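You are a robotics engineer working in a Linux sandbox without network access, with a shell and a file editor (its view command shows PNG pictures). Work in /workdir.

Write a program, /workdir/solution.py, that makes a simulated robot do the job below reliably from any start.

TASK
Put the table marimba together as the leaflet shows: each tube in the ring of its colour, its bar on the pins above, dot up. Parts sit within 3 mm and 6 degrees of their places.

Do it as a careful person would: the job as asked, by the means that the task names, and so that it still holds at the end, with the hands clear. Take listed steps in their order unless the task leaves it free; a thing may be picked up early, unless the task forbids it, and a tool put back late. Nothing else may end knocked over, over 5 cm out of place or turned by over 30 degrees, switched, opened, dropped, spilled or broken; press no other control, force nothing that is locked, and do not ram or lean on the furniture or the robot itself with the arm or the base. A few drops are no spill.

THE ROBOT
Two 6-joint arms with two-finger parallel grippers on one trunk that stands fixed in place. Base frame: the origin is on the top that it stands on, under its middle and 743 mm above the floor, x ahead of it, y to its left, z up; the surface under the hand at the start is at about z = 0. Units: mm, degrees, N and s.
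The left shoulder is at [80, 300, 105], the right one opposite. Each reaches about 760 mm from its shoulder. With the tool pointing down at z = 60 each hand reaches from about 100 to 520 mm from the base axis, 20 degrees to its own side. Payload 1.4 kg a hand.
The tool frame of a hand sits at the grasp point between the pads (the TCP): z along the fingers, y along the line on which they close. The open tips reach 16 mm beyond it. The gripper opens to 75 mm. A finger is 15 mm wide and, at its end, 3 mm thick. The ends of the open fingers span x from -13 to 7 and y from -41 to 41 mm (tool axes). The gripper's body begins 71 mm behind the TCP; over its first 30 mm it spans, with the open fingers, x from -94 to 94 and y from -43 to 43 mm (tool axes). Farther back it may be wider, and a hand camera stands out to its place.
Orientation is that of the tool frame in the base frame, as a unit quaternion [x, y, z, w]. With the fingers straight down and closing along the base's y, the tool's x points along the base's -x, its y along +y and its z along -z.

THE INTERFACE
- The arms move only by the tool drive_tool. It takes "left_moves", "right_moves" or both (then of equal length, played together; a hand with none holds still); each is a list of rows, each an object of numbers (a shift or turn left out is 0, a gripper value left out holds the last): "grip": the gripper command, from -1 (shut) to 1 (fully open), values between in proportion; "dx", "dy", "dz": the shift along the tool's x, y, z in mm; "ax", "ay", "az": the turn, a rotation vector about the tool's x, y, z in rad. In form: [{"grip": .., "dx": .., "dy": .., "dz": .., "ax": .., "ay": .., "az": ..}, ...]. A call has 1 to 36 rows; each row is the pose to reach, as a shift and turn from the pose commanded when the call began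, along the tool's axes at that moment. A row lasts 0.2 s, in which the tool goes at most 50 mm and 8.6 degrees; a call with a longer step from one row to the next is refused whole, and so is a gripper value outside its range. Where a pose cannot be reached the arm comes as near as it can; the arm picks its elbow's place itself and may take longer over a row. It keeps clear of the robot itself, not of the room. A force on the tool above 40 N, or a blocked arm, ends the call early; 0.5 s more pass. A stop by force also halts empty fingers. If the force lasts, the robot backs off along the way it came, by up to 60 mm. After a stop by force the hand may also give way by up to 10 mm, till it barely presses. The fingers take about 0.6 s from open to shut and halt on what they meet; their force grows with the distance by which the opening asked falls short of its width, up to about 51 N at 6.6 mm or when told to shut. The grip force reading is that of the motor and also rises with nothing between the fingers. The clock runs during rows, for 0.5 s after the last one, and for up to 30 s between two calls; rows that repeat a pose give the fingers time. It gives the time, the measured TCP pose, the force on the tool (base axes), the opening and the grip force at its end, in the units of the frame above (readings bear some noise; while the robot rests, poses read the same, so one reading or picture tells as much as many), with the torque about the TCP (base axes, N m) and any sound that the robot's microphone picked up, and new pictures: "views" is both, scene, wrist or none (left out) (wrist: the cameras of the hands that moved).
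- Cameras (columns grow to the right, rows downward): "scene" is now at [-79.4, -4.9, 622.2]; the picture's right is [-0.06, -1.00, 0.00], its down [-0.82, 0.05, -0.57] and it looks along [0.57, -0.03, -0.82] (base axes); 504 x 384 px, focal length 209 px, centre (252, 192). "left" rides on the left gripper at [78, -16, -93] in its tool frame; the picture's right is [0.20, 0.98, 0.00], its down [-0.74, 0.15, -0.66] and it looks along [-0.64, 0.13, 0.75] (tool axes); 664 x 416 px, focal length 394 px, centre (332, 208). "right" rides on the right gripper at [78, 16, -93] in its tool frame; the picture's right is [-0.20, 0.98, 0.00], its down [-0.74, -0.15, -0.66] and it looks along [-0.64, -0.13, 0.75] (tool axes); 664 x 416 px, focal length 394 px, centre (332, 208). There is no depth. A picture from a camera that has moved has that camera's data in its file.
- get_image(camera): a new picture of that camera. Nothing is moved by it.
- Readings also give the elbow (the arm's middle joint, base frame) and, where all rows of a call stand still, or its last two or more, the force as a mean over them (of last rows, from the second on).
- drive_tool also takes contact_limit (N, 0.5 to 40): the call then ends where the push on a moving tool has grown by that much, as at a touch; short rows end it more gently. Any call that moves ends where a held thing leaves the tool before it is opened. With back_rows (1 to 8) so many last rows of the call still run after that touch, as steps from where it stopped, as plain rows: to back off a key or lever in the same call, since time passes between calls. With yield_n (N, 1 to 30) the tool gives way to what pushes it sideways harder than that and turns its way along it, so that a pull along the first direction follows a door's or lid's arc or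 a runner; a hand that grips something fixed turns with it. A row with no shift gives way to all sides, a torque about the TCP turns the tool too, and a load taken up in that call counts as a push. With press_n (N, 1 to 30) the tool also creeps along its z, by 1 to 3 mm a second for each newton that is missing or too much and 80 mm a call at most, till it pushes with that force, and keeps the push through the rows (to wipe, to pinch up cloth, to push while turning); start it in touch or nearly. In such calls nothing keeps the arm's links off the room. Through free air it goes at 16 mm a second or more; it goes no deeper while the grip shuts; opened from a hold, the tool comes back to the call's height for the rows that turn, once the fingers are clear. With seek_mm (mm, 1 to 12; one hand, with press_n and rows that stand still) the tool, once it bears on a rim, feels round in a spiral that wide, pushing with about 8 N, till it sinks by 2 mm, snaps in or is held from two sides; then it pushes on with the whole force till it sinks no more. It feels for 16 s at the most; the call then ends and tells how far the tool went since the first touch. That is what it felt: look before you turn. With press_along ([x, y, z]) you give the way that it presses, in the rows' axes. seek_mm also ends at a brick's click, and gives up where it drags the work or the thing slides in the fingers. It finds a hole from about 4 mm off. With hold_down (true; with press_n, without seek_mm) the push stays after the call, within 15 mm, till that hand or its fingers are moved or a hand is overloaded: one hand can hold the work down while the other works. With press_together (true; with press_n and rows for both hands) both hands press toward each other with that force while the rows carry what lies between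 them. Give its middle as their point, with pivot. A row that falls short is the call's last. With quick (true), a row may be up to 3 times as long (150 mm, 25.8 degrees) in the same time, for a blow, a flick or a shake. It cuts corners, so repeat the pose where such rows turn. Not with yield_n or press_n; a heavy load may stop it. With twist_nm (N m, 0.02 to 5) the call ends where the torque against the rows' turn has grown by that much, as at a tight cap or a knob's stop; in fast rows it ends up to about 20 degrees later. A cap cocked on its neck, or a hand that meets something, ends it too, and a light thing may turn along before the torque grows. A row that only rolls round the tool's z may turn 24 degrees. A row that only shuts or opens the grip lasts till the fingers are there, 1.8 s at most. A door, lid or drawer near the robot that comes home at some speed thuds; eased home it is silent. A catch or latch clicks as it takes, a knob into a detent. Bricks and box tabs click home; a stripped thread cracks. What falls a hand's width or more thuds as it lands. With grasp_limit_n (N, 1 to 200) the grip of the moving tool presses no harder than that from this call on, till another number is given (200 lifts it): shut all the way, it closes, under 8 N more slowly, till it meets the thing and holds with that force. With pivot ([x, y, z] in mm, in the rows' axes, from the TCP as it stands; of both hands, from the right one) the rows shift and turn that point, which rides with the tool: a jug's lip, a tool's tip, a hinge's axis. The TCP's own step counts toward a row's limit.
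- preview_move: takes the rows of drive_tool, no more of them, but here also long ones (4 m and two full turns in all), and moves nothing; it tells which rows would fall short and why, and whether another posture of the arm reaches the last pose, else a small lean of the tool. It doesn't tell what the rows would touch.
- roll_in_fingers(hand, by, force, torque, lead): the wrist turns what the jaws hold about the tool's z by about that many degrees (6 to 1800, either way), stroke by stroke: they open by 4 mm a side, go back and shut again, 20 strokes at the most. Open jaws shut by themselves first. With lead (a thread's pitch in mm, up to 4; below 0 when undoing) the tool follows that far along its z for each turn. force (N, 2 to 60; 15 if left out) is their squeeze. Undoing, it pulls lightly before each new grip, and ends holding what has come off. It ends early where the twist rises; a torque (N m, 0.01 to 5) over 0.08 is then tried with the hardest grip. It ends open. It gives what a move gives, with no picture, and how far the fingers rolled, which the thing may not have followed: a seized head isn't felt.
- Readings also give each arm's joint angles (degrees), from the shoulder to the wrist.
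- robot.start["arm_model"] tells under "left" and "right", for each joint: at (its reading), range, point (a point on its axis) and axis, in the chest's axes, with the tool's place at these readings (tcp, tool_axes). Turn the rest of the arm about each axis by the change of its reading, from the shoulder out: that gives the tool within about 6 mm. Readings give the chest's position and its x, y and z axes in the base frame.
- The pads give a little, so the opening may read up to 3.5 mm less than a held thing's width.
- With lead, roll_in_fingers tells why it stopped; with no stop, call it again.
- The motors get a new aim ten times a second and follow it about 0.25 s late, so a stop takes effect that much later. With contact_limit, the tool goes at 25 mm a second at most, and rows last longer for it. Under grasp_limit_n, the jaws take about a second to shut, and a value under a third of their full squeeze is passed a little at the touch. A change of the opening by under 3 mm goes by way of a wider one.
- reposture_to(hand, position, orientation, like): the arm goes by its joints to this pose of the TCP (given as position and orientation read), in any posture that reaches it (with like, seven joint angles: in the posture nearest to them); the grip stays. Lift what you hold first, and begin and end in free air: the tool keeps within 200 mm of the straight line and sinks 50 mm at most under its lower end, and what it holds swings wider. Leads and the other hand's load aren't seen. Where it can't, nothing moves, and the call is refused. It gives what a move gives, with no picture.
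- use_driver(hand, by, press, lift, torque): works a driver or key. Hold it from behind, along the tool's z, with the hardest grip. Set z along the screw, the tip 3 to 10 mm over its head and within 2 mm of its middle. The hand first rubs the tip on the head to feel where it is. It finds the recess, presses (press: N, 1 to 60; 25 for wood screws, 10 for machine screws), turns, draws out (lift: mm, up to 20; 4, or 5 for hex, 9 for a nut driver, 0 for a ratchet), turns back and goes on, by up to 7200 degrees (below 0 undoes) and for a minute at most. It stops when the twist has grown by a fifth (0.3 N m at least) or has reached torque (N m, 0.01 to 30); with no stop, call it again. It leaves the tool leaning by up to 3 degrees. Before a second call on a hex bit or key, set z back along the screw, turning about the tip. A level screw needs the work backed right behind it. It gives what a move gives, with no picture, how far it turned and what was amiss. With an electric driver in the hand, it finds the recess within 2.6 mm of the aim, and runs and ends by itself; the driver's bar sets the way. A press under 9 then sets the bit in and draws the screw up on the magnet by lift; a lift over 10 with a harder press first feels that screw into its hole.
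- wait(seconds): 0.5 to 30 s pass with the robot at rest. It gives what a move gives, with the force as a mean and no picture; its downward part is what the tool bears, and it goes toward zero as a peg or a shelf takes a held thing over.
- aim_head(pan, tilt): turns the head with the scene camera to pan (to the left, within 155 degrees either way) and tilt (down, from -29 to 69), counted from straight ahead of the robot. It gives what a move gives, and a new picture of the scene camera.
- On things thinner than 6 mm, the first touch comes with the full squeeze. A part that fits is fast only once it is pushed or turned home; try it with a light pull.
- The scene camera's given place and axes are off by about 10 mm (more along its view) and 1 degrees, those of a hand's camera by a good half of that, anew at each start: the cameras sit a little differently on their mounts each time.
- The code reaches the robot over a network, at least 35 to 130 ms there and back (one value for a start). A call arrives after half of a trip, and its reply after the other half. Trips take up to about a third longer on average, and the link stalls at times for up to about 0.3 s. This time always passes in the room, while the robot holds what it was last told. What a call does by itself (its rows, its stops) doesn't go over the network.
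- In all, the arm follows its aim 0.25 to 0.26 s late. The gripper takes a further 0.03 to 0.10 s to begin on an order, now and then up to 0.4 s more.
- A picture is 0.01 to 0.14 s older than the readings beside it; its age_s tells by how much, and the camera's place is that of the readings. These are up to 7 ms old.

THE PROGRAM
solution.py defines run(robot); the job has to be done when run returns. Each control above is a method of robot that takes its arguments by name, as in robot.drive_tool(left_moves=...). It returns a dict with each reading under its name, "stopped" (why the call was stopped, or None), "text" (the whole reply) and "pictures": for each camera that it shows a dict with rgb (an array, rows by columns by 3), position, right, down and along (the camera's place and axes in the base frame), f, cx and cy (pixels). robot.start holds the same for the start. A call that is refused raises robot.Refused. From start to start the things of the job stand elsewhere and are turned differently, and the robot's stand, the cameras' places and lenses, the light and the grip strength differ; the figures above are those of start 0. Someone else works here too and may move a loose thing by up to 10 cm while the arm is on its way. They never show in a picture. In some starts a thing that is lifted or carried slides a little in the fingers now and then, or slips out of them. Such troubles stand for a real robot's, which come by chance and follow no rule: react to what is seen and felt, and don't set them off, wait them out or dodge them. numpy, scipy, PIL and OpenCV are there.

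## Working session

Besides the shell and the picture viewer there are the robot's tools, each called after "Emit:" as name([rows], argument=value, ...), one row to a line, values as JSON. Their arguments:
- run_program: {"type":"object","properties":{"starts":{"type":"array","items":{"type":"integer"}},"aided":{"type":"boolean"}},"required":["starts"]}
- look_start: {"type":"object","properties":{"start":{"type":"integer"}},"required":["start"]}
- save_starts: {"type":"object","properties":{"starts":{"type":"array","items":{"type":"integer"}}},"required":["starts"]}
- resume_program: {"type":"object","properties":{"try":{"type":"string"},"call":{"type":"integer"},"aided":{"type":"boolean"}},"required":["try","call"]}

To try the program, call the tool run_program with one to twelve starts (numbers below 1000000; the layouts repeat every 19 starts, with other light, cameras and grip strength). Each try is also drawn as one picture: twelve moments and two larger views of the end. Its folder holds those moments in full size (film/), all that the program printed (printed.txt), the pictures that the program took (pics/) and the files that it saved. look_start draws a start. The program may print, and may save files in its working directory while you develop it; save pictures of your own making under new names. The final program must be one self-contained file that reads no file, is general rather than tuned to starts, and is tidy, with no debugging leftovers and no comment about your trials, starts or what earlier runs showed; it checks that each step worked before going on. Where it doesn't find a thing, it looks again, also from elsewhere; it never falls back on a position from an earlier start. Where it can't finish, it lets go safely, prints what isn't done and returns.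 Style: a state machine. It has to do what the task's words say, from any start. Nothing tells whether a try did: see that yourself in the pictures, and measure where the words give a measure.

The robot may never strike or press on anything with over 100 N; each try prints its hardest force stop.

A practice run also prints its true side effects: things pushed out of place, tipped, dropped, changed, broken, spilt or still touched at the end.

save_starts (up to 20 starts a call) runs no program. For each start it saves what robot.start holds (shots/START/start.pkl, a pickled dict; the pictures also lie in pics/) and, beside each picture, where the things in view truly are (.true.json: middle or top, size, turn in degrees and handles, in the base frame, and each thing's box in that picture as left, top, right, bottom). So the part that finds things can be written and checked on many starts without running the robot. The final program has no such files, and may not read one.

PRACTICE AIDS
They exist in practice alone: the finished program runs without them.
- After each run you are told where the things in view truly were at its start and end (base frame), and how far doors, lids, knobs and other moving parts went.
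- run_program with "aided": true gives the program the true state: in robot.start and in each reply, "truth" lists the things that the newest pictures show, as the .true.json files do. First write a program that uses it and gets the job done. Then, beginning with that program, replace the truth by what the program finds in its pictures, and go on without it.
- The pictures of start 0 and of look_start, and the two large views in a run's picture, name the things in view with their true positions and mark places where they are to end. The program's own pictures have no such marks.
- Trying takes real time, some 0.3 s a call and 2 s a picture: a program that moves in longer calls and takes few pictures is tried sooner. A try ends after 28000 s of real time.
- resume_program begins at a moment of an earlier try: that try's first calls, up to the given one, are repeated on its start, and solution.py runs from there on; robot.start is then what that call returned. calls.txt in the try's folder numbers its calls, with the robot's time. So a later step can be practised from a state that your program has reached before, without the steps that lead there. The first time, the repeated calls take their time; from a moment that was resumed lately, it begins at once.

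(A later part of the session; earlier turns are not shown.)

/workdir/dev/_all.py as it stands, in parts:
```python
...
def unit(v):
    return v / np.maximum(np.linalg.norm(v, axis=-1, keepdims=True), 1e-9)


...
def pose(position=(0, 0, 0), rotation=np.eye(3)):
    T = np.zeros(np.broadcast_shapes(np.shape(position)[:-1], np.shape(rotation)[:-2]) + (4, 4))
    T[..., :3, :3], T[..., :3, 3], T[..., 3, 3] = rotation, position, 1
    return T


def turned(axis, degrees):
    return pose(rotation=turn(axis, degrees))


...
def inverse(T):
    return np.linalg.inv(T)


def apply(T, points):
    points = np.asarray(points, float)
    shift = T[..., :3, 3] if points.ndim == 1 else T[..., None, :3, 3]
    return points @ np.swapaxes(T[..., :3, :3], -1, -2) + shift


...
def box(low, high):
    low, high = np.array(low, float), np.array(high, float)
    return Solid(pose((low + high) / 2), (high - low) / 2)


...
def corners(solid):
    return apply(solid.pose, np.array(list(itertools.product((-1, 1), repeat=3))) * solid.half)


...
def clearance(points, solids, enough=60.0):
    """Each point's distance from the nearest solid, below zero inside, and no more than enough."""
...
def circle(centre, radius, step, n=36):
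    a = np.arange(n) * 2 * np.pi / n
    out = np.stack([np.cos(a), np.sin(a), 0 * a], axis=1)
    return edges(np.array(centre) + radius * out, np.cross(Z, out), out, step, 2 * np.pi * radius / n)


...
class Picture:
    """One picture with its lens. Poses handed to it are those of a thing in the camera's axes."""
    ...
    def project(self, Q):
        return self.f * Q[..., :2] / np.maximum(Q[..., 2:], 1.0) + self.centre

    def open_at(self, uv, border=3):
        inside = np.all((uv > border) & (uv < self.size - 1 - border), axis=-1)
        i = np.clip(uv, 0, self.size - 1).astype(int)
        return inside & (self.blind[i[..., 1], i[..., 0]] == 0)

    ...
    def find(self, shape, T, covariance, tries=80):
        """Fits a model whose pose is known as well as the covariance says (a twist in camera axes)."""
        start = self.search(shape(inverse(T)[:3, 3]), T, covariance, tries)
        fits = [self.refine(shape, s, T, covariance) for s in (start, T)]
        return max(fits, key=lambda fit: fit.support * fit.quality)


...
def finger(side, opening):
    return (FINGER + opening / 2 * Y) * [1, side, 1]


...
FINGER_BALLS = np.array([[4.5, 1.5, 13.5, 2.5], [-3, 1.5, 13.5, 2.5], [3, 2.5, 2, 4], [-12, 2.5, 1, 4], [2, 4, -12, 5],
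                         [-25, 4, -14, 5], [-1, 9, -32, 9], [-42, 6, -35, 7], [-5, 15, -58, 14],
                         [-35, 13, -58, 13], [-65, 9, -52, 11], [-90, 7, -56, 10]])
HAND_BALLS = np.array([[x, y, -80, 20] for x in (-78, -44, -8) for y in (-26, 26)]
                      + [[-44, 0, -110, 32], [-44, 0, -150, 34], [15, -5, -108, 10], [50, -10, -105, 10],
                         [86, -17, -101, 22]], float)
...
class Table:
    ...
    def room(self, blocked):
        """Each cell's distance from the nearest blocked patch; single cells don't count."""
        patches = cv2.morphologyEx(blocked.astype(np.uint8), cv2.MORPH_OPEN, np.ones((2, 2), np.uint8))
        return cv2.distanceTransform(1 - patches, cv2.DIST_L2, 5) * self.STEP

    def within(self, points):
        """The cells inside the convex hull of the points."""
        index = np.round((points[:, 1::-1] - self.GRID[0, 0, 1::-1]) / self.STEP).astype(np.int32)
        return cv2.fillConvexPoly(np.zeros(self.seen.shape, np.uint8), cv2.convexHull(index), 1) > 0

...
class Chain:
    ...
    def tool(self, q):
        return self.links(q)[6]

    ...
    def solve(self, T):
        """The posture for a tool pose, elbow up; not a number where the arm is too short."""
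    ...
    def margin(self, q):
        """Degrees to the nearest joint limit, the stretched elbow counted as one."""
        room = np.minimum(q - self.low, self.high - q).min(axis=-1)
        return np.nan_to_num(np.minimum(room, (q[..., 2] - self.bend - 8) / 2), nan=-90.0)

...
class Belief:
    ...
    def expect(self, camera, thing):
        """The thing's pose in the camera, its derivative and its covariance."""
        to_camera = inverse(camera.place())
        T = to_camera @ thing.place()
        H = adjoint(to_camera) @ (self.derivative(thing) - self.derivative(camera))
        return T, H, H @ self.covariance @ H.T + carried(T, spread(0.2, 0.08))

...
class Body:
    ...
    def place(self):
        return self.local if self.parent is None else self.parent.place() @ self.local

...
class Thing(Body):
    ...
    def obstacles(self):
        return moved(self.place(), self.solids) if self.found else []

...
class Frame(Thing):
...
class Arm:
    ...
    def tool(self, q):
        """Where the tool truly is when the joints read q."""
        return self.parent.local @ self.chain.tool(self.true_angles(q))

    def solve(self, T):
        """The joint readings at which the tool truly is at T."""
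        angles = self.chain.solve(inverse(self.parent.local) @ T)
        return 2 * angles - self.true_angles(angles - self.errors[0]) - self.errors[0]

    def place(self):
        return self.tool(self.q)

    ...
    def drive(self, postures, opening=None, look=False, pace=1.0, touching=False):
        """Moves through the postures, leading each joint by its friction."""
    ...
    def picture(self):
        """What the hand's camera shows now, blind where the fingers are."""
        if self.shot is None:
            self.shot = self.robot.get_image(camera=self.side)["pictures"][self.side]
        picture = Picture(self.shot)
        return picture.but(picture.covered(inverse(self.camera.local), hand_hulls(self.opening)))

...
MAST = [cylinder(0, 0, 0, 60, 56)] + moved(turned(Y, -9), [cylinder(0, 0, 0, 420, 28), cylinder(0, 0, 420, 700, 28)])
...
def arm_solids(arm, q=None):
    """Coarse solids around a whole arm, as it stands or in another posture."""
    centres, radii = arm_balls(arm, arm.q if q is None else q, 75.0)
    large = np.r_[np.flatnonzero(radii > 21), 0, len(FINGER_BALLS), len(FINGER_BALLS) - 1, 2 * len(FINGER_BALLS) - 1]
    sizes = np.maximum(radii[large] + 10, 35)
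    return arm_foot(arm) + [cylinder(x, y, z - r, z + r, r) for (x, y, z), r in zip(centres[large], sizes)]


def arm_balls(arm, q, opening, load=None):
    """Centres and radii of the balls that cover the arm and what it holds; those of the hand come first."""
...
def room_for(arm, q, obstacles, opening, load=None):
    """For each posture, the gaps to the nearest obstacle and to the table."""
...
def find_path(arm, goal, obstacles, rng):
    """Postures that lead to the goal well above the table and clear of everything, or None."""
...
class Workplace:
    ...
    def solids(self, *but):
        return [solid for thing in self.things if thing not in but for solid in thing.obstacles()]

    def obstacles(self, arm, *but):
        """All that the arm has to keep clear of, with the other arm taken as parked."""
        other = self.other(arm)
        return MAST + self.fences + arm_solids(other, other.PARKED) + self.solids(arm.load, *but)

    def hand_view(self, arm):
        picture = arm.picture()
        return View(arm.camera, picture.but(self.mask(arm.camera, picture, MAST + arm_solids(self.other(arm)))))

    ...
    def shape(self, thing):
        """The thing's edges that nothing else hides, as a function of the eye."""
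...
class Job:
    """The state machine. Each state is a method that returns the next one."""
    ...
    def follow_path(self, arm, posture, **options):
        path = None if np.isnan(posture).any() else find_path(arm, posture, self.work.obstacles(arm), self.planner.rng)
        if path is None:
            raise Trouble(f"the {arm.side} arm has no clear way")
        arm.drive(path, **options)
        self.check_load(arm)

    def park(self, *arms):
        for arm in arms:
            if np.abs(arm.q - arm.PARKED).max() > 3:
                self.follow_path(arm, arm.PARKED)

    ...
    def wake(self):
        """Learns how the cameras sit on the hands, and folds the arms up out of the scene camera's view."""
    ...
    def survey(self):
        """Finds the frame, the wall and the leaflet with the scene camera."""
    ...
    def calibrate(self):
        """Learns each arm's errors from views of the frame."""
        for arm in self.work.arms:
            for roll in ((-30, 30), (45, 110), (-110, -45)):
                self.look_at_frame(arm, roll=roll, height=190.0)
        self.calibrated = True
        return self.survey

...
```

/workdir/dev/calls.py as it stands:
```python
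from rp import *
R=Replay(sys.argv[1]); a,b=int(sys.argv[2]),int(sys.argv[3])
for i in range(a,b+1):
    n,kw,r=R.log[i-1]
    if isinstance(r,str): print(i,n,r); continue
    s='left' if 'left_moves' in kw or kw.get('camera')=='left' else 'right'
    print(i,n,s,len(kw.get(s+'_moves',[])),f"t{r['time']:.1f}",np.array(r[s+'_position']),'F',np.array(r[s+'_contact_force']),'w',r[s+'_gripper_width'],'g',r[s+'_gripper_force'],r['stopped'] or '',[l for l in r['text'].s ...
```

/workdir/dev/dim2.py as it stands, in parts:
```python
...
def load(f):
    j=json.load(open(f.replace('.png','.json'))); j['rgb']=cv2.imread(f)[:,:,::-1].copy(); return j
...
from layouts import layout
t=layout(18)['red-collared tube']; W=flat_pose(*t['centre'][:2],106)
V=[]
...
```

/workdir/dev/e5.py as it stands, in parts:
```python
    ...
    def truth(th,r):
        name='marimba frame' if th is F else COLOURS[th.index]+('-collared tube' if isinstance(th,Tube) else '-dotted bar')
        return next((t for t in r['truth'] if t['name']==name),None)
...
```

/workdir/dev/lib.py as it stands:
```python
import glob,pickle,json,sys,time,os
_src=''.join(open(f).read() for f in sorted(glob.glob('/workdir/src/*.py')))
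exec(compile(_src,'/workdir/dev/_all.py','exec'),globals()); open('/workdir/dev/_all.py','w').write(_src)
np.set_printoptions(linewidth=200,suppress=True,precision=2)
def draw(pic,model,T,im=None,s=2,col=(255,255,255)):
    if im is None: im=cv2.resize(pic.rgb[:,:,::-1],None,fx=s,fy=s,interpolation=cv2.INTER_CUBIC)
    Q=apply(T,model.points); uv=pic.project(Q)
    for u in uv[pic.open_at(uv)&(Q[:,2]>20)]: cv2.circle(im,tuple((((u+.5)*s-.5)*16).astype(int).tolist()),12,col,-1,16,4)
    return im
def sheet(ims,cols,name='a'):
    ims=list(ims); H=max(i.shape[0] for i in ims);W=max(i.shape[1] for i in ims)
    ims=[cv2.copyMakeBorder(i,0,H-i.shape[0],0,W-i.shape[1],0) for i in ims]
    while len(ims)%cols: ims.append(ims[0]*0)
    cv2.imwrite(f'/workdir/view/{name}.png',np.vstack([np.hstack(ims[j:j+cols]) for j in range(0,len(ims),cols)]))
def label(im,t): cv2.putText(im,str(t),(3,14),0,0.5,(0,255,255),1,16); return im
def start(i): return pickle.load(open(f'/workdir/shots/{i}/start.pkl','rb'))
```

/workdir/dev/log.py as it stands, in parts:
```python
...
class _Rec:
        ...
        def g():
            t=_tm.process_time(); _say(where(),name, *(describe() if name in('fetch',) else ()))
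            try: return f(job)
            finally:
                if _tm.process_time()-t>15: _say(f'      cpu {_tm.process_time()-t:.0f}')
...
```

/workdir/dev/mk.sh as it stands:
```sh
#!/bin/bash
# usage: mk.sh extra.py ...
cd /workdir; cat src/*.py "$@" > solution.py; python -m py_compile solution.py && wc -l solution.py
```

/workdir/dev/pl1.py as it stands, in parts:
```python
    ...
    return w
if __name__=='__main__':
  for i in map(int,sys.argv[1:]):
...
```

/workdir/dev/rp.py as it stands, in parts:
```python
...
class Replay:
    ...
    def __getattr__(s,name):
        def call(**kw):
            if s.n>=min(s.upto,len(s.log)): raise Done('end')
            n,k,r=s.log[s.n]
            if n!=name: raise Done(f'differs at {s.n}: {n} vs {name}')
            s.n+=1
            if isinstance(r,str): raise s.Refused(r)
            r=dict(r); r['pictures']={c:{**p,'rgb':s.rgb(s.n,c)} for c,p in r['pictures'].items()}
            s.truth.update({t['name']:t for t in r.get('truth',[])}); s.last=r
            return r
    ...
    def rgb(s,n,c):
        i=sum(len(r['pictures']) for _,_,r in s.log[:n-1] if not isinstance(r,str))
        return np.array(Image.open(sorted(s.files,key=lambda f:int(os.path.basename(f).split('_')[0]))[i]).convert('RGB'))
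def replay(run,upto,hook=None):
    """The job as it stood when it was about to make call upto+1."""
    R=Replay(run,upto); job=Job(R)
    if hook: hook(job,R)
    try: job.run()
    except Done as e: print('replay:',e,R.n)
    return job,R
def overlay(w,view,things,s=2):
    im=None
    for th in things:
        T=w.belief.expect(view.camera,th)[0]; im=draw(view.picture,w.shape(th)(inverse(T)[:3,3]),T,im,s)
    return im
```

View /workdir/runs/018_start9/film.png

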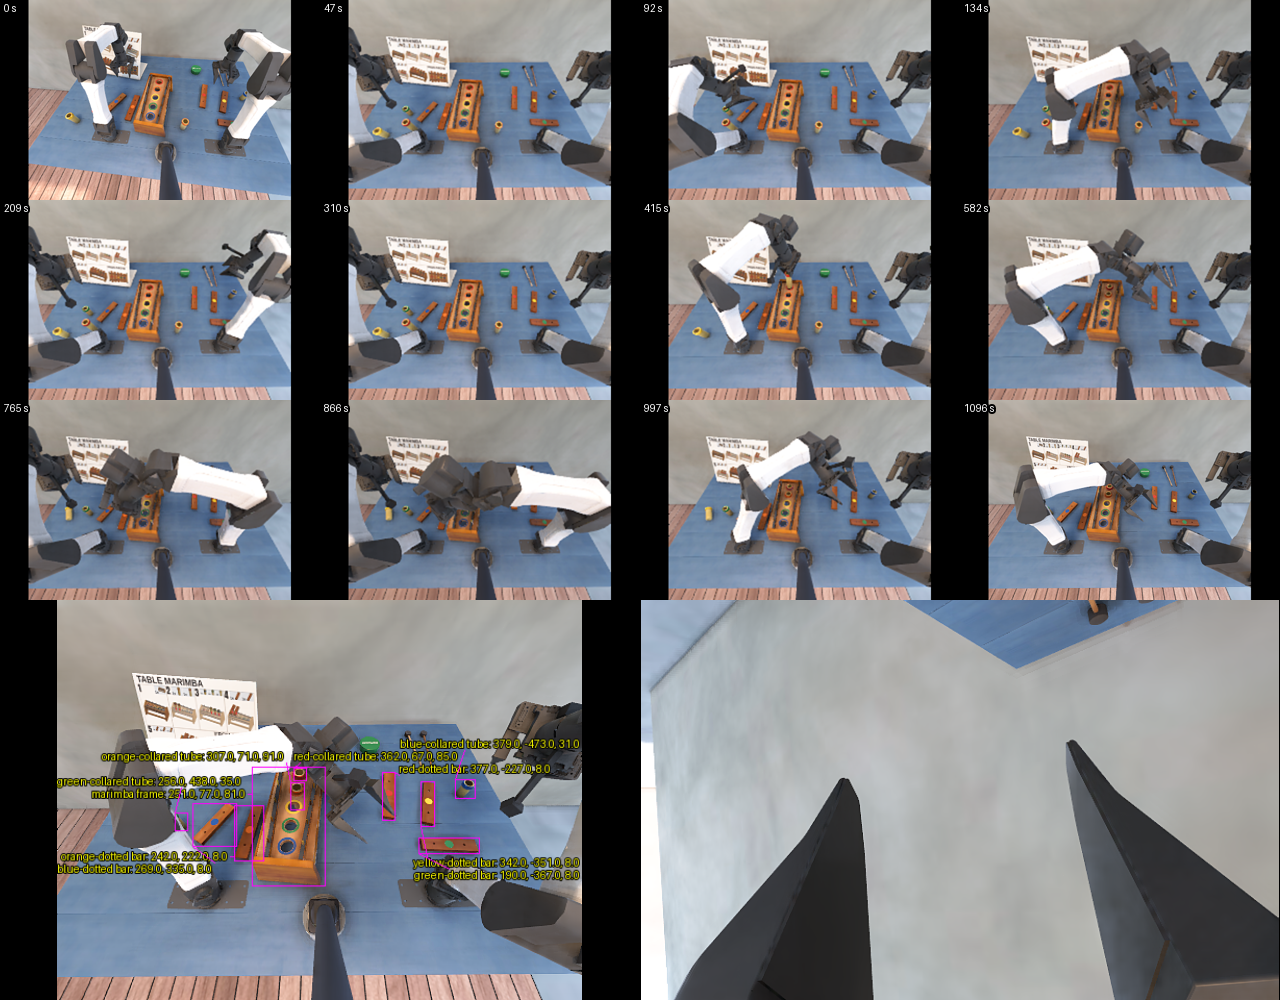

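```bash
cd /workdir/dev && sed -i 's/    if isinstance(r,str): print(i,n,r); continue/    if isinstance(r,str) or "time" not in r: print(i,n,r if isinstance(r,str) else ""); continue/' calls.py && cat > r3.py <<'EOF'
from rp import *
def tmap(w,pts=None):
    t=w.table; im=np.zeros(t.seen.shape+(3,),np.uint8); im[t.seen]=(60,60,60); im[t.bare]=(200,120,60); im[t.pale]=(220,220,220); im[t.wooden]=(40,120,200)
    top=t.within(np.r_[t.GRID[t.room(~t.bare)>25],w.footholds]); im[~top]//=2
    for p in pts or []: 
        i,j=((np.array(p[:2])-t.GRID[0,0,:2])/10).astype(int); cv2.circle(im,(int(j),int(i)),3,(0,0,255),1)
    return cv2.resize(im[::-1,::-1],None,fx=3,fy=3,interpolation=0)
if __name__=='__main__':
  ims=[]
  for run,n,name in (('018_start10',31,'yellow-collared tube'),('018_start3',41,'red-collared tube')):
    job,R=replay(run,n); w=job.work; ims.append(tmap(w,[R.truth[name]['centre']])); ims.append(w.scenes[-1].rgb[:,:,::-1]//(1+w.scenes[-1].blind[...,None]))
    print([i+1 for i,(_,k,r) in enumerate(R.log) if r['pictures'] and 'scene' not in r['pictures'] and any(t['name']==name for t in r['truth'])])
  sheet(ims,2)
EOF
python r3.py; python calls.py 018_start11 232 238; sed -n '/yellow bar is in/,/recover/p' ../runs/018_start11/trace.txt
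```

```text
search: not found: yellow tube
replay: end 31
[4, 5, 7, 9, 10, 11, 14, 15, 17, 18, 19, 20, 21, 23, 25, 27, 28, 29, 30, 31, 36, 37, 38, 39, 40, 41, 42, 43, 45, 47, 48, 49, 50, 51, 56, 57, 59, 60, 61, 62, 63, 64, 65, 67, 68, 69, 70, 71, 76, 78, 79, 80, 81, 83, 85, 86, 87, 89, 90, 91, 92, 93, 98, 99, 100, 101, 102, 103, 104, 105, 106, 107, 108, 109, 110, 111, 116, 117, 118, 120, 121, 123, 124, 126, 127, 130, 131, 133, 134, 135, 140, 141, 143, 144, 145, 146, 148, 149, 150, 151, 153, 154, 155, 157]
search: the frame is not where it was
search: not found: red tube, green tube
replay: end 41
[70, 118]
232 drive_tool left 15 t632.0 [ 222.1 -192.4  160.7] F [-0.2  2.3 -2.4] w 75.1 g 0.2  
233 drive_tool left 10 t634.9 [ 232.8 -144.1   81.6] F [ 1.2  0.4 -0.3] w 57.6 g 0.1  
234 drive_tool left 5 t636.7 [ 255.  -143.1   43.9] F [-0.9  1.7  1.2] w 57.6 g 0.1  
235 get_image 
236 drive_tool left 5 t638.9 [ 265.3 -144.9   22.9] F [-1.  -0.6  1.1] w 57.9 g 0.1  
237 drive_tool left 5 t640.4 [ 258.5 -145.3   35.1] F [0.6 1.7 0.2] w 58.0 g 0.1  
238 drive_tool left 5 t642.0 [ 244.1 -145.6   60.4] F [ 0.3 -0.2 -0.6] w 58.0 g 0.1  
!! [231 625s] The yellow bar is in place.
[231 625s] choose
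[231 625s] fetch green bar left cost 9.0 pitch 30 seat
     [232 632s] track frame None  err [ 5.9  0.3 -0.3] yaw 0.2
     [232 632s] track green bar True q 1.00 s 102 err [ 6.1 -0.5 -0.6] yaw 0.8
     [233 635s] track green bar True q 0.97 s 92 err [ 6.1 -0.5 -0.6] yaw 0.7
     [235 637s] track green bar True q 0.83 s 92 err [ 6.  -0.4 -0.6] yaw 0.7
!! [236 639s] fetch: the fingers do not get around the green bar
[236 639s] recover
```

View /workdir/view/a.png

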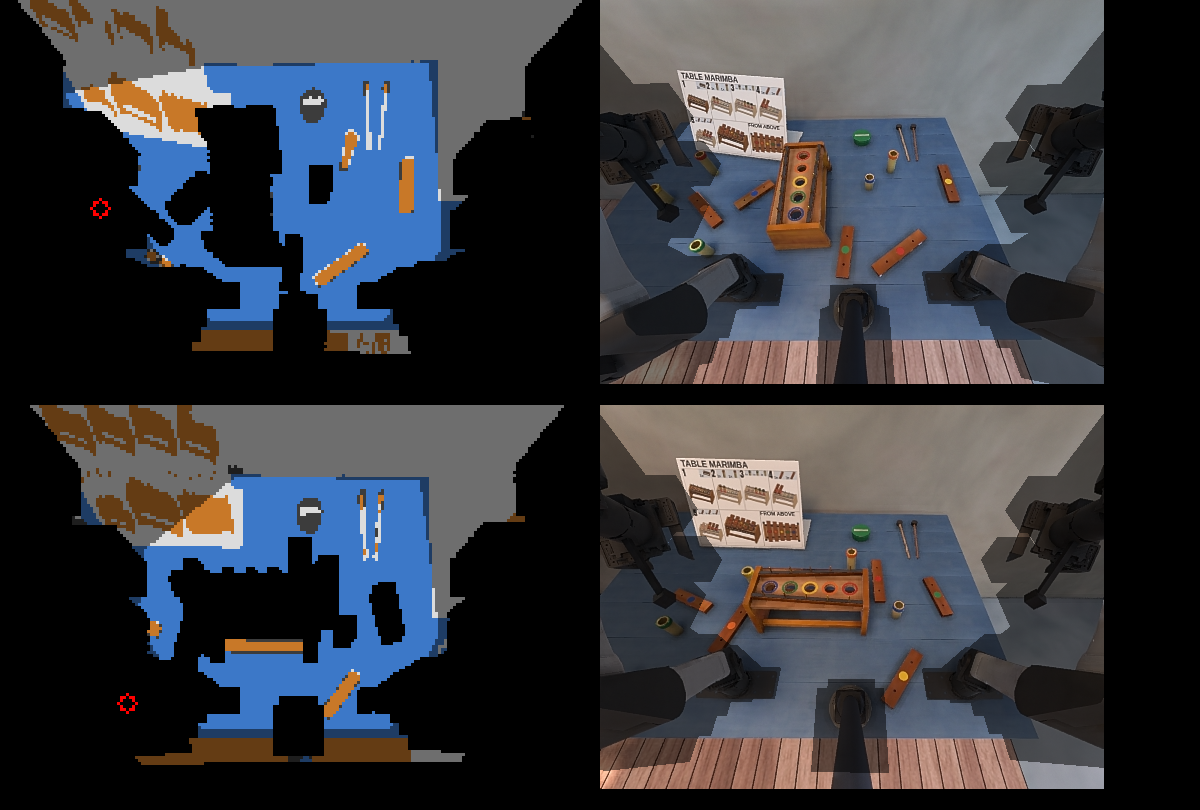

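```bash
cd /workdir/dev && ls ../runs/018_start11/film; cat > r4.py <<'EOF'
from rp import *
job,R=replay('018_start11',236); w=job.work; e=job.errand; arm=e.arm
goal=e.part.place()@e.approach; print(arm.q,arm.solve(goal),arm.aim); print(arm.place()[:3,3],goal[:3,3])
for q in (arm.q,arm.solve(goal)):
    c,r=arm_balls(arm,q,58); g=clearance(c,w.obstacles(arm,e.part))-r; i=np.argsort(g)[:4]; print(i,g[i],apply(inverse(w.frame.place()),c[i]),len(r))
pickle.dump((arm.q,arm.errors),open('/tmp/x.pkl','wb'))
EOF
python r4.py | tail -14
```

```text
00_0s.png
01_44s.png
02_75s.png
03_125s.png
04_162s.png
05_235s.png
06_294s.png
07_402s.png
08_499s.png
09_650s.png
10_730s.png
11_803s.png
The orange bar is in place.
The yellow bar is in place.
fetch: the fingers do not get around the green bar
replay: end 236
[ 69.88  49.25  57.68  65.71 117.41  70.7 ] [ 69.44  49.1   58.5   65.43 117.73  70.67] [ 69.19  49.76  58.92  65.08 117.42  70.29]
[ 265.62 -153.56   22.06] [ 269.13 -149.42   19.77]
[11 10  9 38] [ 6.94  9.59 11.84 12.  ] [[ 180.94   25.65  115.43]
 [ 184.59    6.19   99.52]
 [ 188.84  -22.78   89.79]
 [  69.73 -163.1   298.35]] 44
[11 10  9 25] [2.7  5.36 7.76 8.64] [[176.7   27.74 113.6 ]
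 [180.36   8.32  97.64]
 [184.76 -20.6   87.85]
 [192.64   9.12 128.39]] 44
```

View /workdir/runs/018_start11/film.png

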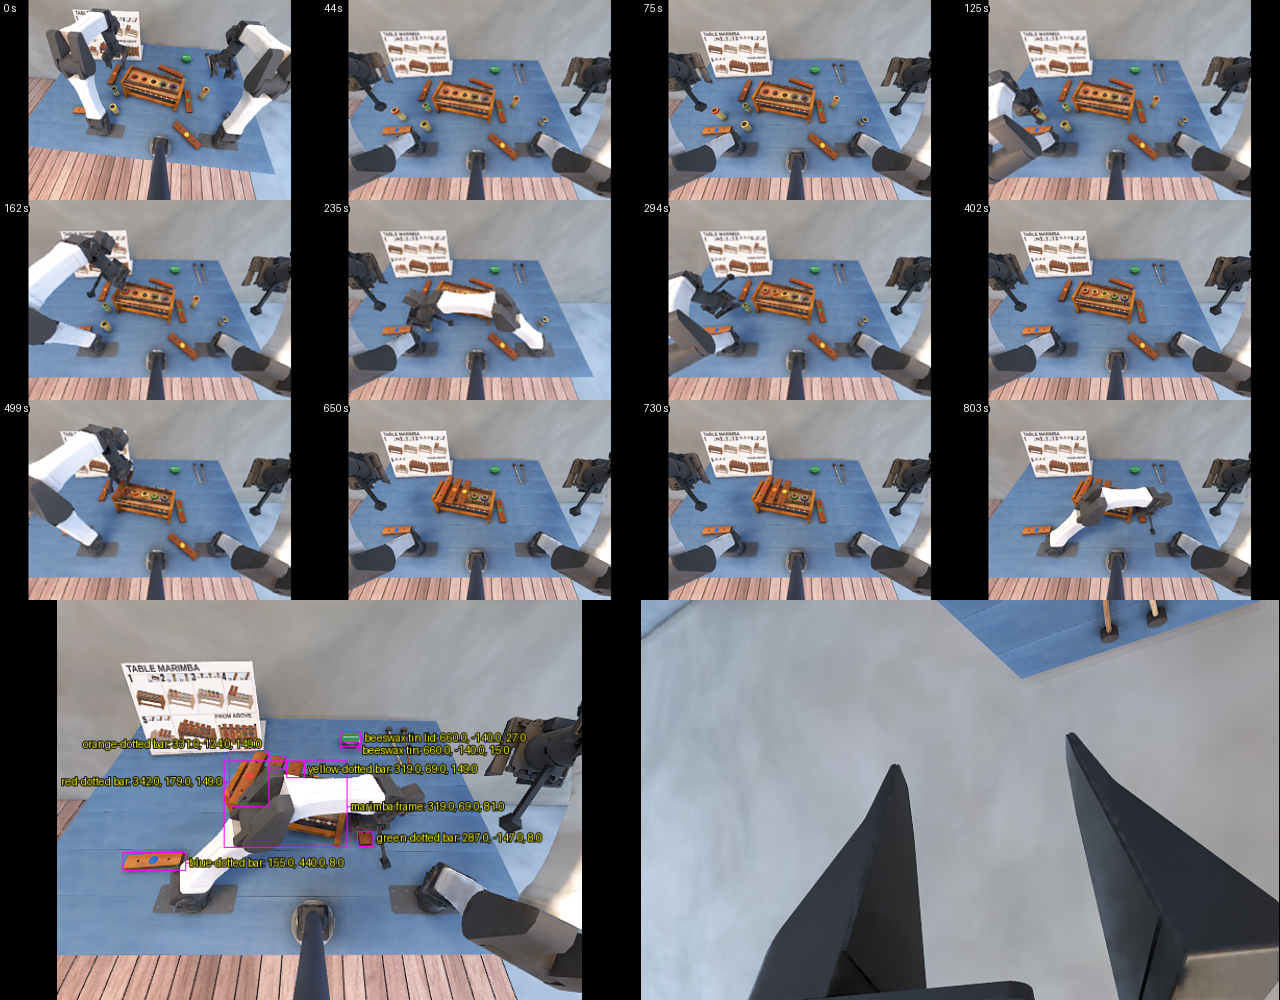

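```bash
cd /workdir/dev && cat >> r4.py <<'EOF'
T=inverse(w.frame.place())@arm.place(); print(T)
pts=np.vstack([finger(1,58),finger(-1,58),corners(box((-94,-43,-101),(14,43,-71)))]); P=apply(T,pts); g=clearance(P,Frame.solids)
for i in np.argsort(g)[:6]: print(pts[i],P[i],g[i])
c,r=arm_balls(arm,arm.q,58); g=clearance(c,w.obstacles(arm,e.part))-r; print(g[24:].round(0)); print(apply(inverse(w.frame.place()),c[-11:]))
v=w.hand_view(arm) if arm.shot else None
EOF
python r4.py | tail -28 | head -26; python - <<'EOF'
import cv2,numpy as np
a=cv2.imread('/workdir/runs/018_start11/film/11_803s.png'); print(a.shape)
h,w=a.shape[:2]; c=a[int(h*.25):int(h*.8),int(w*.3):int(w*.9)]
b=cv2.imread('/workdir/runs/018_start11/film/05_235s.png')[int(h*.25):int(h*.8),int(w*.15):int(w*.75)]
cv2.imwrite('/workdir/view/a.png',cv2.resize(np.hstack([c,b[:,:c.shape[1]]]),(1400,int(700*c.shape[0]/c.shape[1])),interpolation=2))
EOF
```

```text
 [ 188.84  -22.78   89.79]
 [  69.73 -163.1   298.35]] 44
[11 10  9 25] [2.7  5.36 7.76 8.64] [[176.7   27.74 113.6 ]
 [180.36   8.32  97.64]
 [184.76 -20.6   87.85]
 [192.64   9.12 128.39]] 44
[[  0.24  -0.96  -0.13 230.17]
 [ -0.83  -0.28   0.48 -12.53]
 [ -0.5   -0.01  -0.87  22.42]
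 [  0.     0.     0.     1.  ]]
[-94.  43. -71.] [175.2   19.85 130.38] 11.196790388278146
[-98.  33. -52.] [181.35  35.06 115.95] 17.35465475905528
[  7.   56.5 -58.8] [185.24 -62.16  69.51] 21.24066021606029
[  7.   56.5 -72. ] [186.96 -68.49  80.96] 22.962243164002643
[ -94.   43. -101.] [179.11   5.47 156.41] 23.053520646044078
[-50.9  31.4 -35.7] [192.24   4.08  78.43] 28.242633089121057
[40. 13. 40. 21. 40. 30. 28. 26. 50. 50. 38. 15. 22. 18. 12. 12. 12. 15. 15. 15.]
[[ 265.65 -101.76   88.79]
 [ 280.63 -127.89   67.49]
 [ 231.3   -62.41  261.64]
 [ 241.08  -55.59  188.61]
 [ 283.04  -29.62  196.65]
 [  69.73 -163.1   298.35]
 [ 124.83 -128.85  294.37]
 [ 179.93  -94.6   290.4 ]
 [ -69.68 -248.55  190.18]
(400, 640, 3)
```

View /workdir/view/a.png

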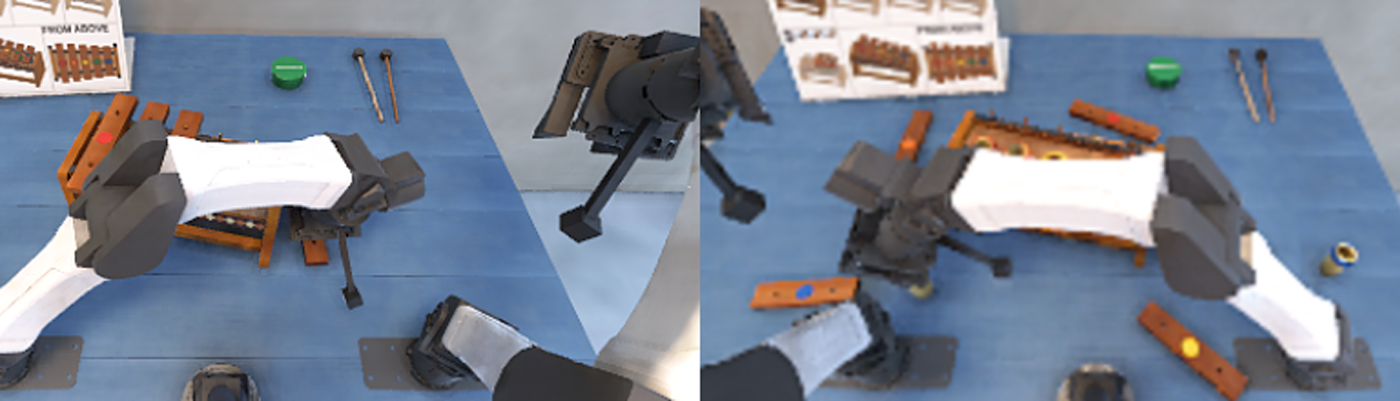

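```bash
cd /workdir && cat > dev/e7.py <<'EOF'


def run(robot):
    rec=_Rec(robot); job=Job(rec); job.wake(); job.survey(); job.calibrate(); w=job.work; L,R=w.arms; w.park=None
    job.park(L,R); rng=np.random.default_rng(0); out=[]
    T0=pose((330,90,330))@turned(Z,-40)@turned(Y,180-35)
    job.follow_path(L,L.solve(T0),opening=58)
    q=rng.uniform((-80,-45,25,-60,35,-110),(130,55,140,85,145,110),(200000,6)); q=q[R.chain.margin(q)>3]
    C=R.tool(q)@R.camera.local; Q=apply(inverse(C),apply(L.place(),(-30,0,-70)))
    ok=(np.abs(Q[:,0])<30)&(np.abs(Q[:,1]+50)<25)&(Q[:,2]>260)&(Q[:,2]<330); q=q[ok]
    obs=MAST+w.fences+w.solids()+arm_solids(L); g,h=room_for(R,q,obs,75); q=q[(g>35)&(h>200)]
    d=unit((R.tool(q)@R.camera.local)[:,:3,3]-L.place()[:3,3])@L.place()[:3,:3]; q=q[np.argsort(np.abs(d[:,2]+.15))]
    p=find_path(R,q[0],obs,rng); R.drive(p)
    for roll in (-115,-90,-60,-30,0,30,60,90,115):
        qq=L.q.copy(); qq[5]=roll; L.drive([qq]); R.shot=None; R.picture()
        out.append(dict(shot=R.shot,T=inverse(R.camera.place())@L.place(),opening=L.opening))
    _pk.dump(out,open('hand.pkl','wb'))
EOF
dev/mk.sh dev/log.py dev/e7.py
```

```text
2018 solution.py
```

Emit:
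run_program(starts=[13], aided=true)

```text
start 13: the program ran to its end; ended at 109 s after 33 calls; force stops 0; side effects: none; picture: runs/019_start13/film.png
truly, at the start (base frame, mm): marimba frame middle [247.0, 30.0, 81.0], turned -9.0 degrees; red-collared tube middle [365.0, 400.0, 53.0], turned 86.0 degrees; red-dotted bar middle [535.0, -109.0, 8.0], turned 115.0 degrees; orange-collared tube middle [425.0, -266.0, 47.0], turned -131.0 degrees; orange-dotted bar middle [330.0, 210.0, 8.0], turned -78.0 degrees; yellow-collared tube middle [220.0, 337.0, 40.0], turned -40.0 degrees; yellow-dotted bar middle [228.0, -559.0, 8.0], turned 59.0 degrees; green-collared tube middle [289.0, 336.0, 35.0], turned 23.0 degrees; green-dotted bar middle [239.0, -240.0, 8.0], turned -7.0 degrees; blue-dotted bar middle [240.0, 491.0, 8.0], turned -57.0 degrees; leaflet middle [602.0, 269.0, 133.0], turned -99.0 degrees; beeswax tin lid middle [660.0, -240.0, 27.0], turned -90.0 degrees; beeswax tin middle [660.0, -240.0, 15.0], turned -90.0 degrees; marimba mallet middle [640.0, -420.0, 11.0], turned -86.0 degrees
truly, at the end (base frame, mm): marimba frame middle [247.0, 30.0, 81.0], turned -9.0 degrees; red-collared tube middle [365.0, 400.0, 53.0], turned 86.0 degrees; red-dotted bar middle [535.0, -109.0, 8.0], turned 115.0 degrees; orange-collared tube middle [425.0, -266.0, 47.0], turned -131.0 degrees; orange-dotted bar middle [330.0, 210.0, 8.0], turned -78.0 degrees; yellow-collared tube middle [220.0, 337.0, 40.0], turned -40.0 degrees; yellow-dotted bar middle [228.0, -559.0, 8.0], turned 59.0 degrees; green-collared tube middle [289.0, 336.0, 35.0], turned 23.0 degrees; green-dotted bar middle [239.0, -240.0, 8.0], turned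 -7.0 degrees; blue-collared tube middle [255.0, -428.0, 31.0], turned 36.0 degrees; leaflet middle [602.0, 269.0, 133.0], turned -99.0 degrees
```

```bash
cd /workdir/dev && cat > h2.py <<'EOF'
from lib import *
ims=[]
for o in pickle.load(open('/workdir/runs/019_start13/hand.pkl','rb')):
    p=Picture(o['shot']); T=o['T']; s=2; im=cv2.resize((255*(p.rgb[:,:,::-1]/255.)**.55).astype(np.uint8),None,fx=s,fy=s,interpolation=2)
    f=FINGER_BALLS+[0,o['opening']/2,0,0]; B=np.vstack([f,f*[1,-1,1,1],HAND_BALLS]); Q=apply(T,B[:,:3]); uv=p.project(Q)
    m=np.zeros(im.shape[:2],np.uint8)
    for u,q,b in zip(uv,Q,B): cv2.circle(m,tuple(((u+.5)*s).astype(int).tolist()),int(s*p.f*b[3]/q[2]),1,-1)
    cv2.drawContours(im,cv2.findContours(m,cv2.RETR_LIST,cv2.CHAIN_APPROX_NONE)[0],-1,(0,255,0),1)
    c=((p.project(apply(T,(-20,0,-70)))+.5)*s).astype(int); im=np.pad(im,((300,300),(300,300),(0,0))); ims.append(im[c[1]+300-280:c[1]+300+280,c[0]+300-290:c[0]+300+290])
    print(inverse(T)[:3,3])
sheet(ims,3)
EOF
python h2.py
```

```text
[-336.57  114.64  -56.89]
[-358.05  -15.39  -54.71]
[-307.4  -171.35  -55.17]
[-186.79 -279.97  -56.08]
[ -26.74 -313.16  -53.98]
[ 126.48 -263.47  -56.04]
[ 235.93 -143.98  -54.4 ]
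[269.76  18.19 -56.18]
[232.33 148.31 -54.21]
```

View /workdir/view/a.png

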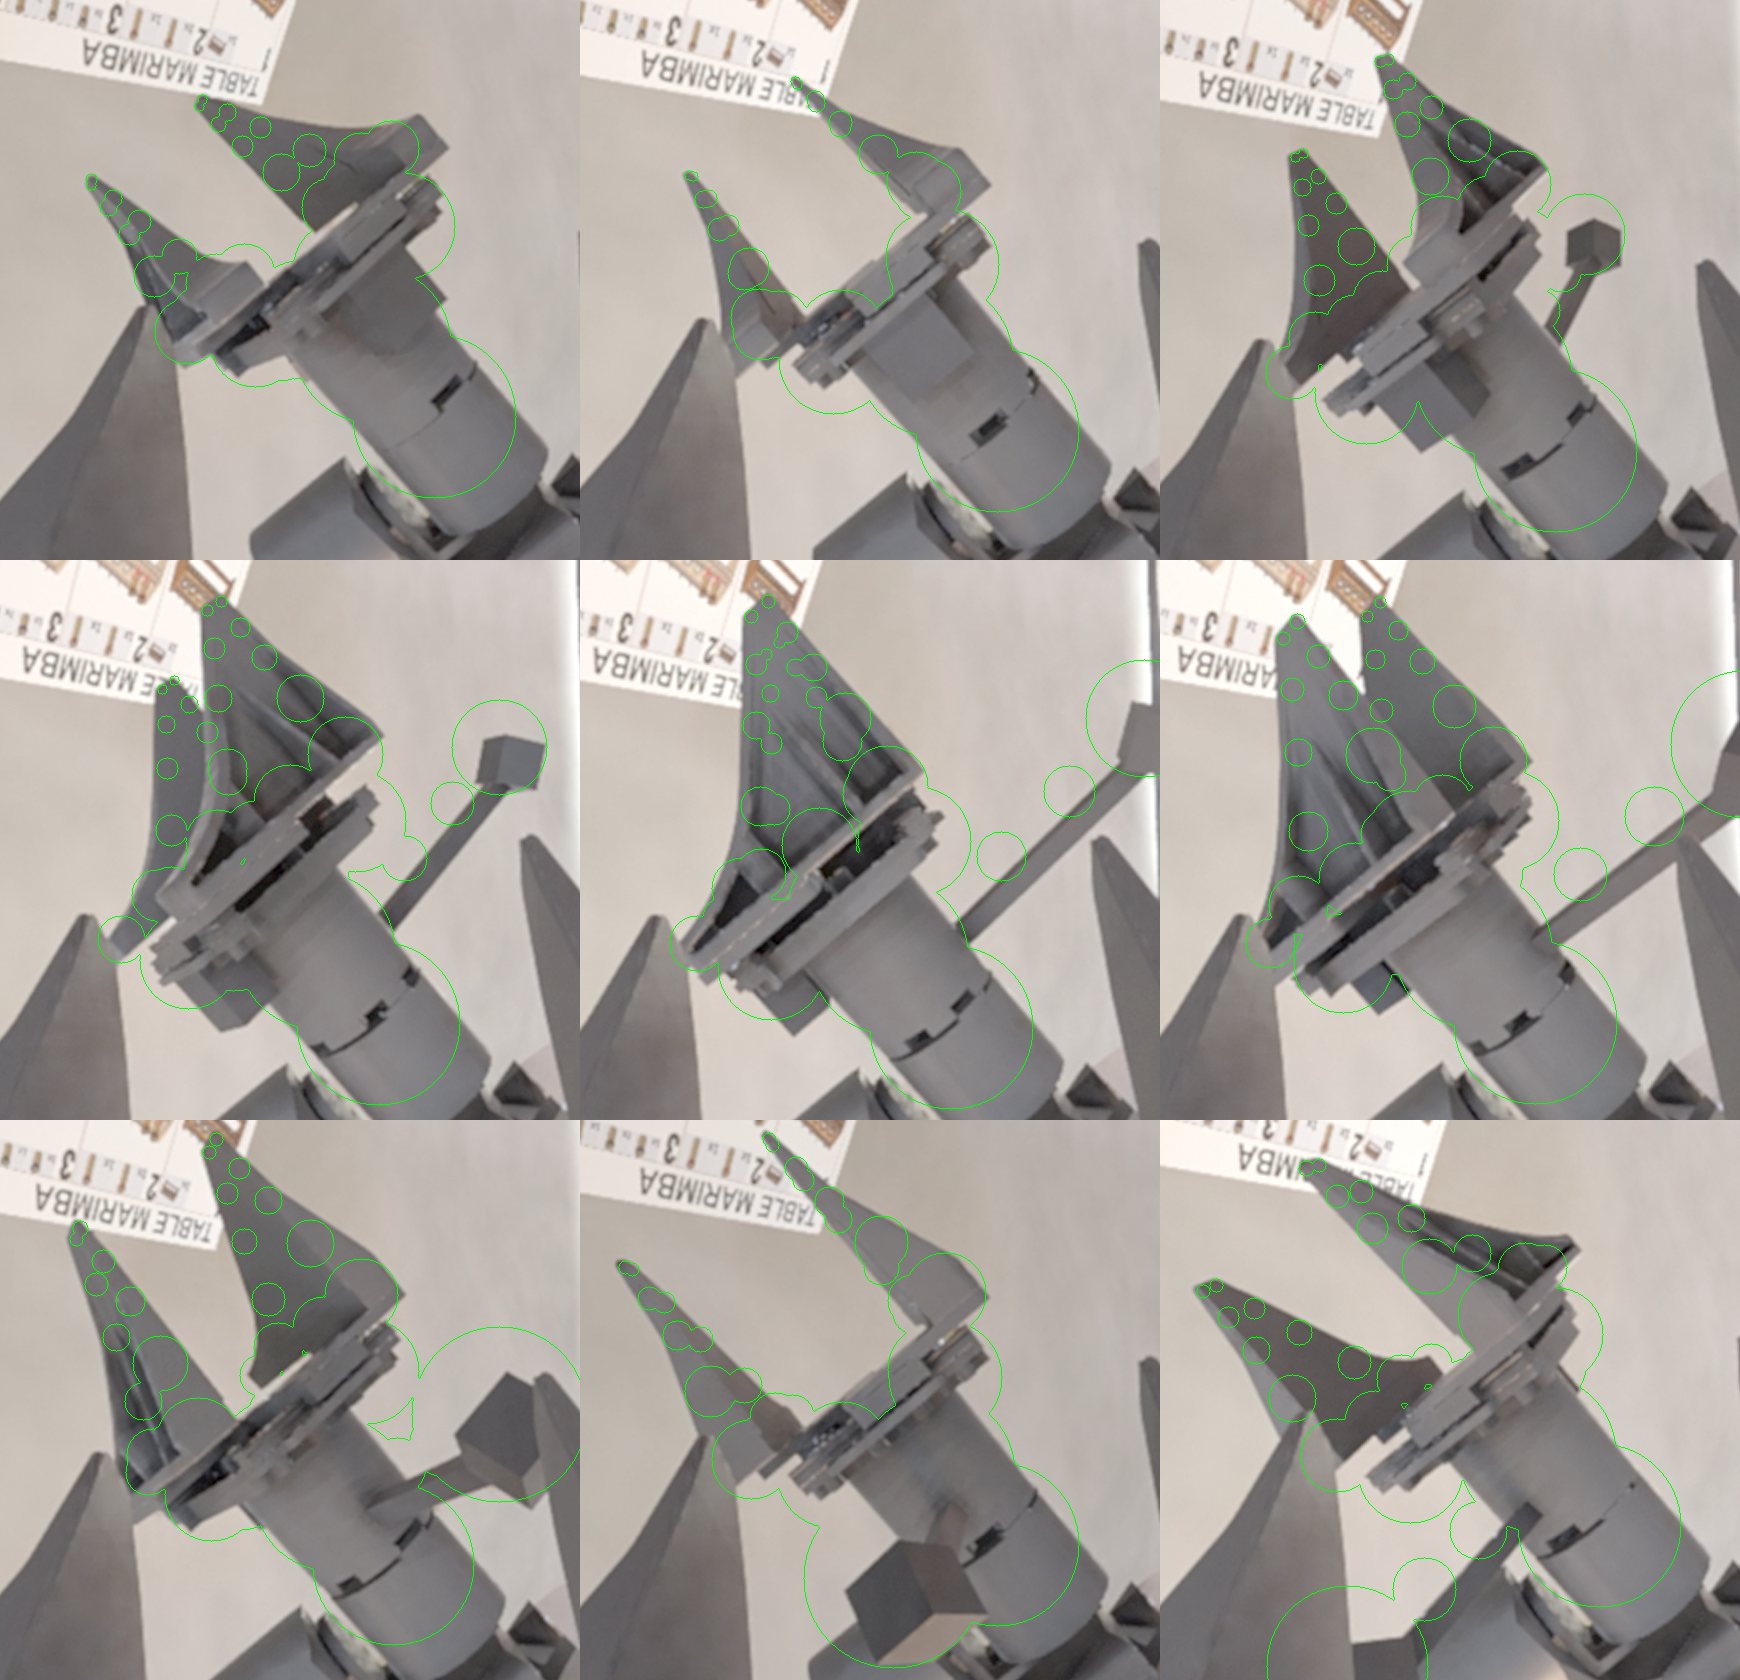

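```bash
cd /workdir/dev && cat > r5.py <<'EOF'
from rp import *
ims=[]
def hook(job,R):
    w=job.work; tr=w.track
    def track(view,th,*a,**k):
        im=overlay(w,view,[th],1) if th is w.frame or k.get('x') else None
        T,_,C=w.belief.expect(view.camera,th); r=tr(view,th,*a,**k)
        if r is False and th is w.frame:
            f=view.picture.find(w.shape(th),T,C); ims.append(label(im,f'{R.n} {f.quality:.2f} {f.support:.0f}'))
        return r
    w.track=track
replay('018_start3',22,hook); replay('018_start9',175,hook); sheet(ims,2)
EOF
python r5.py | tail -1; grep -h "False" ../runs/018*/trace.txt | head -30; grep -h "FOUND" ../runs/018*/trace.txt | awk '{print $4,$5,$7}' | sort -k3 -n | head -20
```

```text
replay: end 175
     [21 130s] track frame False  err [-2.3  2.8 -0.1] yaw -0.0
     [174 762s] track frame False  err [ -7.6 -18.8  -0.5] yaw 0.9
frame q s
frame q s
frame q s
frame q s
frame q s
frame q s
frame q s
frame q s
green tube 0.80
green bar 0.82
yellow tube 0.83
blue tube 0.84
blue tube 0.88
yellow tube 0.88
blue tube 0.89
yellow bar 0.89
yellow tube 0.89
orange tube 0.91
yellow tube 0.92
orange bar 0.94
```

View /workdir/view/a.png

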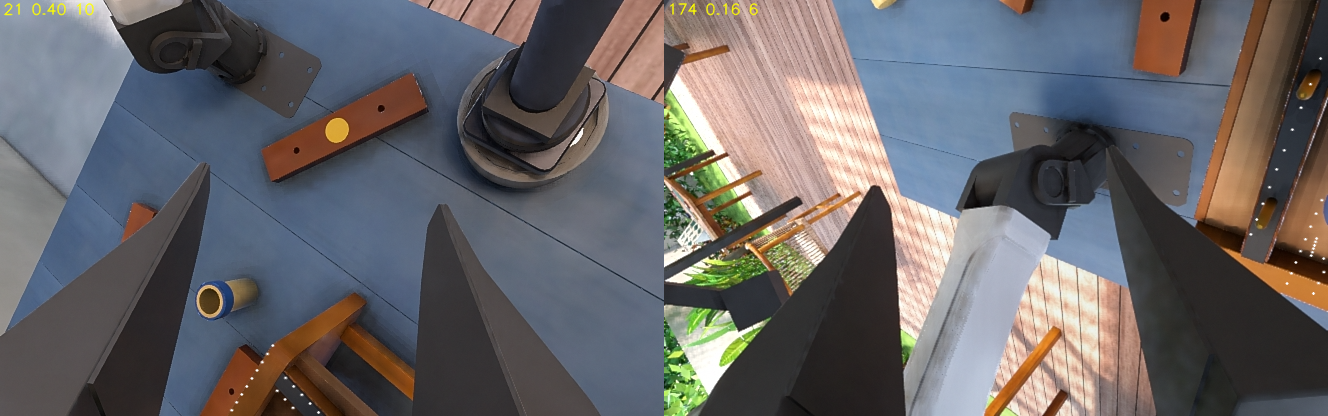

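```bash
cd /workdir && grep "frame" runs/018_start9/trace.txt | awk -F'[][]' '{split($2,a," "); if (a[1]>150 && a[1]<182) print}' | cut -c1-100; grep -h "track frame True" runs/018*/trace.txt | awk '{q=$7; s=$9; b=int(s/50); n[b]++; t[b]+=q; if(!(b in m)||q<m[b])m[b]=q} END{for(b in n) print b*50,n[b],t[b]/n[b],m[b]}' | sort -n
```

```text
     [155 651s] track frame True q 0.74 s 115 err [ 3.3  1.  -0.5] yaw 0.6
     [156 660s] track frame True q 0.96 s 191 err [ 3.2  1.  -0.4] yaw 0.6
     [157 666s] track frame None  err [ 3.2  1.  -0.4] yaw 0.6
     [159 676s] track frame True q 0.66 s 108 err [ 3.   0.9 -0.5] yaw 0.5
     [160 685s] track frame None  err [ 3.   0.9 -0.5] yaw 0.5
     [161 689s] track frame True q 0.76 s 73 err [ 3.1  0.9 -0.4] yaw 0.5
     [162 695s] track frame None  err [ 3.1  0.8 -0.4] yaw 0.5
     [163 701s] track frame True q 0.96 s 79 err [ 3.   0.8 -0.4] yaw 0.5
     [164 707s] track frame True q 0.79 s 48 err [ 3.1  0.8 -0.4] yaw 0.5
     [166 717s] track frame None  err [ 3.1  0.8 -0.4] yaw 0.5
     [168 729s] track frame True q 0.65 s 31 err [ 3.1  0.8 -0.4] yaw 0.5
     [170 741s] track frame True q 0.92 s 174 err [ 3.1  0.8 -0.4] yaw 0.5
     [172 751s] track frame True q 0.57 s 44 err [ -7.6 -18.8  -0.5] yaw 0.9
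     [174 762s] track frame False  err [ -7.6 -18.8  -0.5] yaw 0.9
!! [174 762s] search: the frame is not where it was
     [179 775s] FOUND frame q 0.73 s 114 err [3.  0.8 0. ] yaw 0.5
     [180 783s] track frame None  err [3.  0.8 0. ] yaw 0.5
     [181 789s] track frame None  err [3.  0.8 0. ] yaw 0.5
0 40 0.8135 0.55
50 49 0.773061 0.59
100 45 0.788667 0.63
150 45 0.816 0.63
200 28 0.823571 0.62
250 30 0.836667 0.62
300 27 0.858519 0.59
350 15 0.871333 0.75
400 15 0.899333 0.85
450 16 0.914375 0.85
500 12 0.915833 0.88
550 1 0.88 0.88
```

```bash
cd /workdir/dev && cat > r6.py <<'EOF'
from rp import *
# collect labelled hand views (picture, camera pose, known solids) for dropped parts
def collect(run,upto):
    out=[]
    def hook(job,R):
        w=job.work; sc=w.scan
        def scan(view):
            try: sc(view)
            finally: out.append(dict(n=R.n,shot=[a for a in w.arms if a.camera is view.camera][0].shot,blind=view.picture.blind,cam=view.camera.place(),known=[tuple(s) for s in w.solids()],lost=[p.name for p in w.parts if not p.found],truth=dict(R.truth),now=[t['name'] for t in R.last['truth']]))
        w.scan=scan
    replay(run,upto,hook); return out
if __name__=='__main__':
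    D=[]
    for run,a,name in (('018_start9',126,'yellow-collared tube'),('018_start2',131,'blue-collared tube')):
        d=[o for o in collect(run,400) if o['n']>a and name in o['now']]; print(len(d),d[0]['truth'][name] if d else '')
        for o in d: o['name']=name
        D+=d
    pickle.dump(D,open('lying.pkl','wb'))
EOF
python r6.py | grep -v "^The\|^search\|^seat"; cat > v3.py <<'EOF'
from lib import *
D=pickle.load(open('lying.pkl','rb')); ims=[]
for o in D:
    p=Picture(o['shot']); Q=apply(inverse(o['cam']),o['truth'][o['name']]['centre']); u=p.project(Q).astype(int)
    if Q[2]>30 and p.open_at(u*1.,10):
        im=np.pad(p.rgb[:,:,::-1],((80,80),(80,80),(0,0))); ims.append(label(cv2.resize(im[u[1]:u[1]+160,u[0]:u[0]+160],None,fx=1.7,fy=1.7,interpolation=2),f"{o['n']} {Q[2]:.0f}"))
print(len(ims)); sheet(ims[:15],5)
EOF
python v3.py
```

```text
Still running in the background as job /tmp/bash_jobs.1000/15b057f88cd4 (pid 4492).
```

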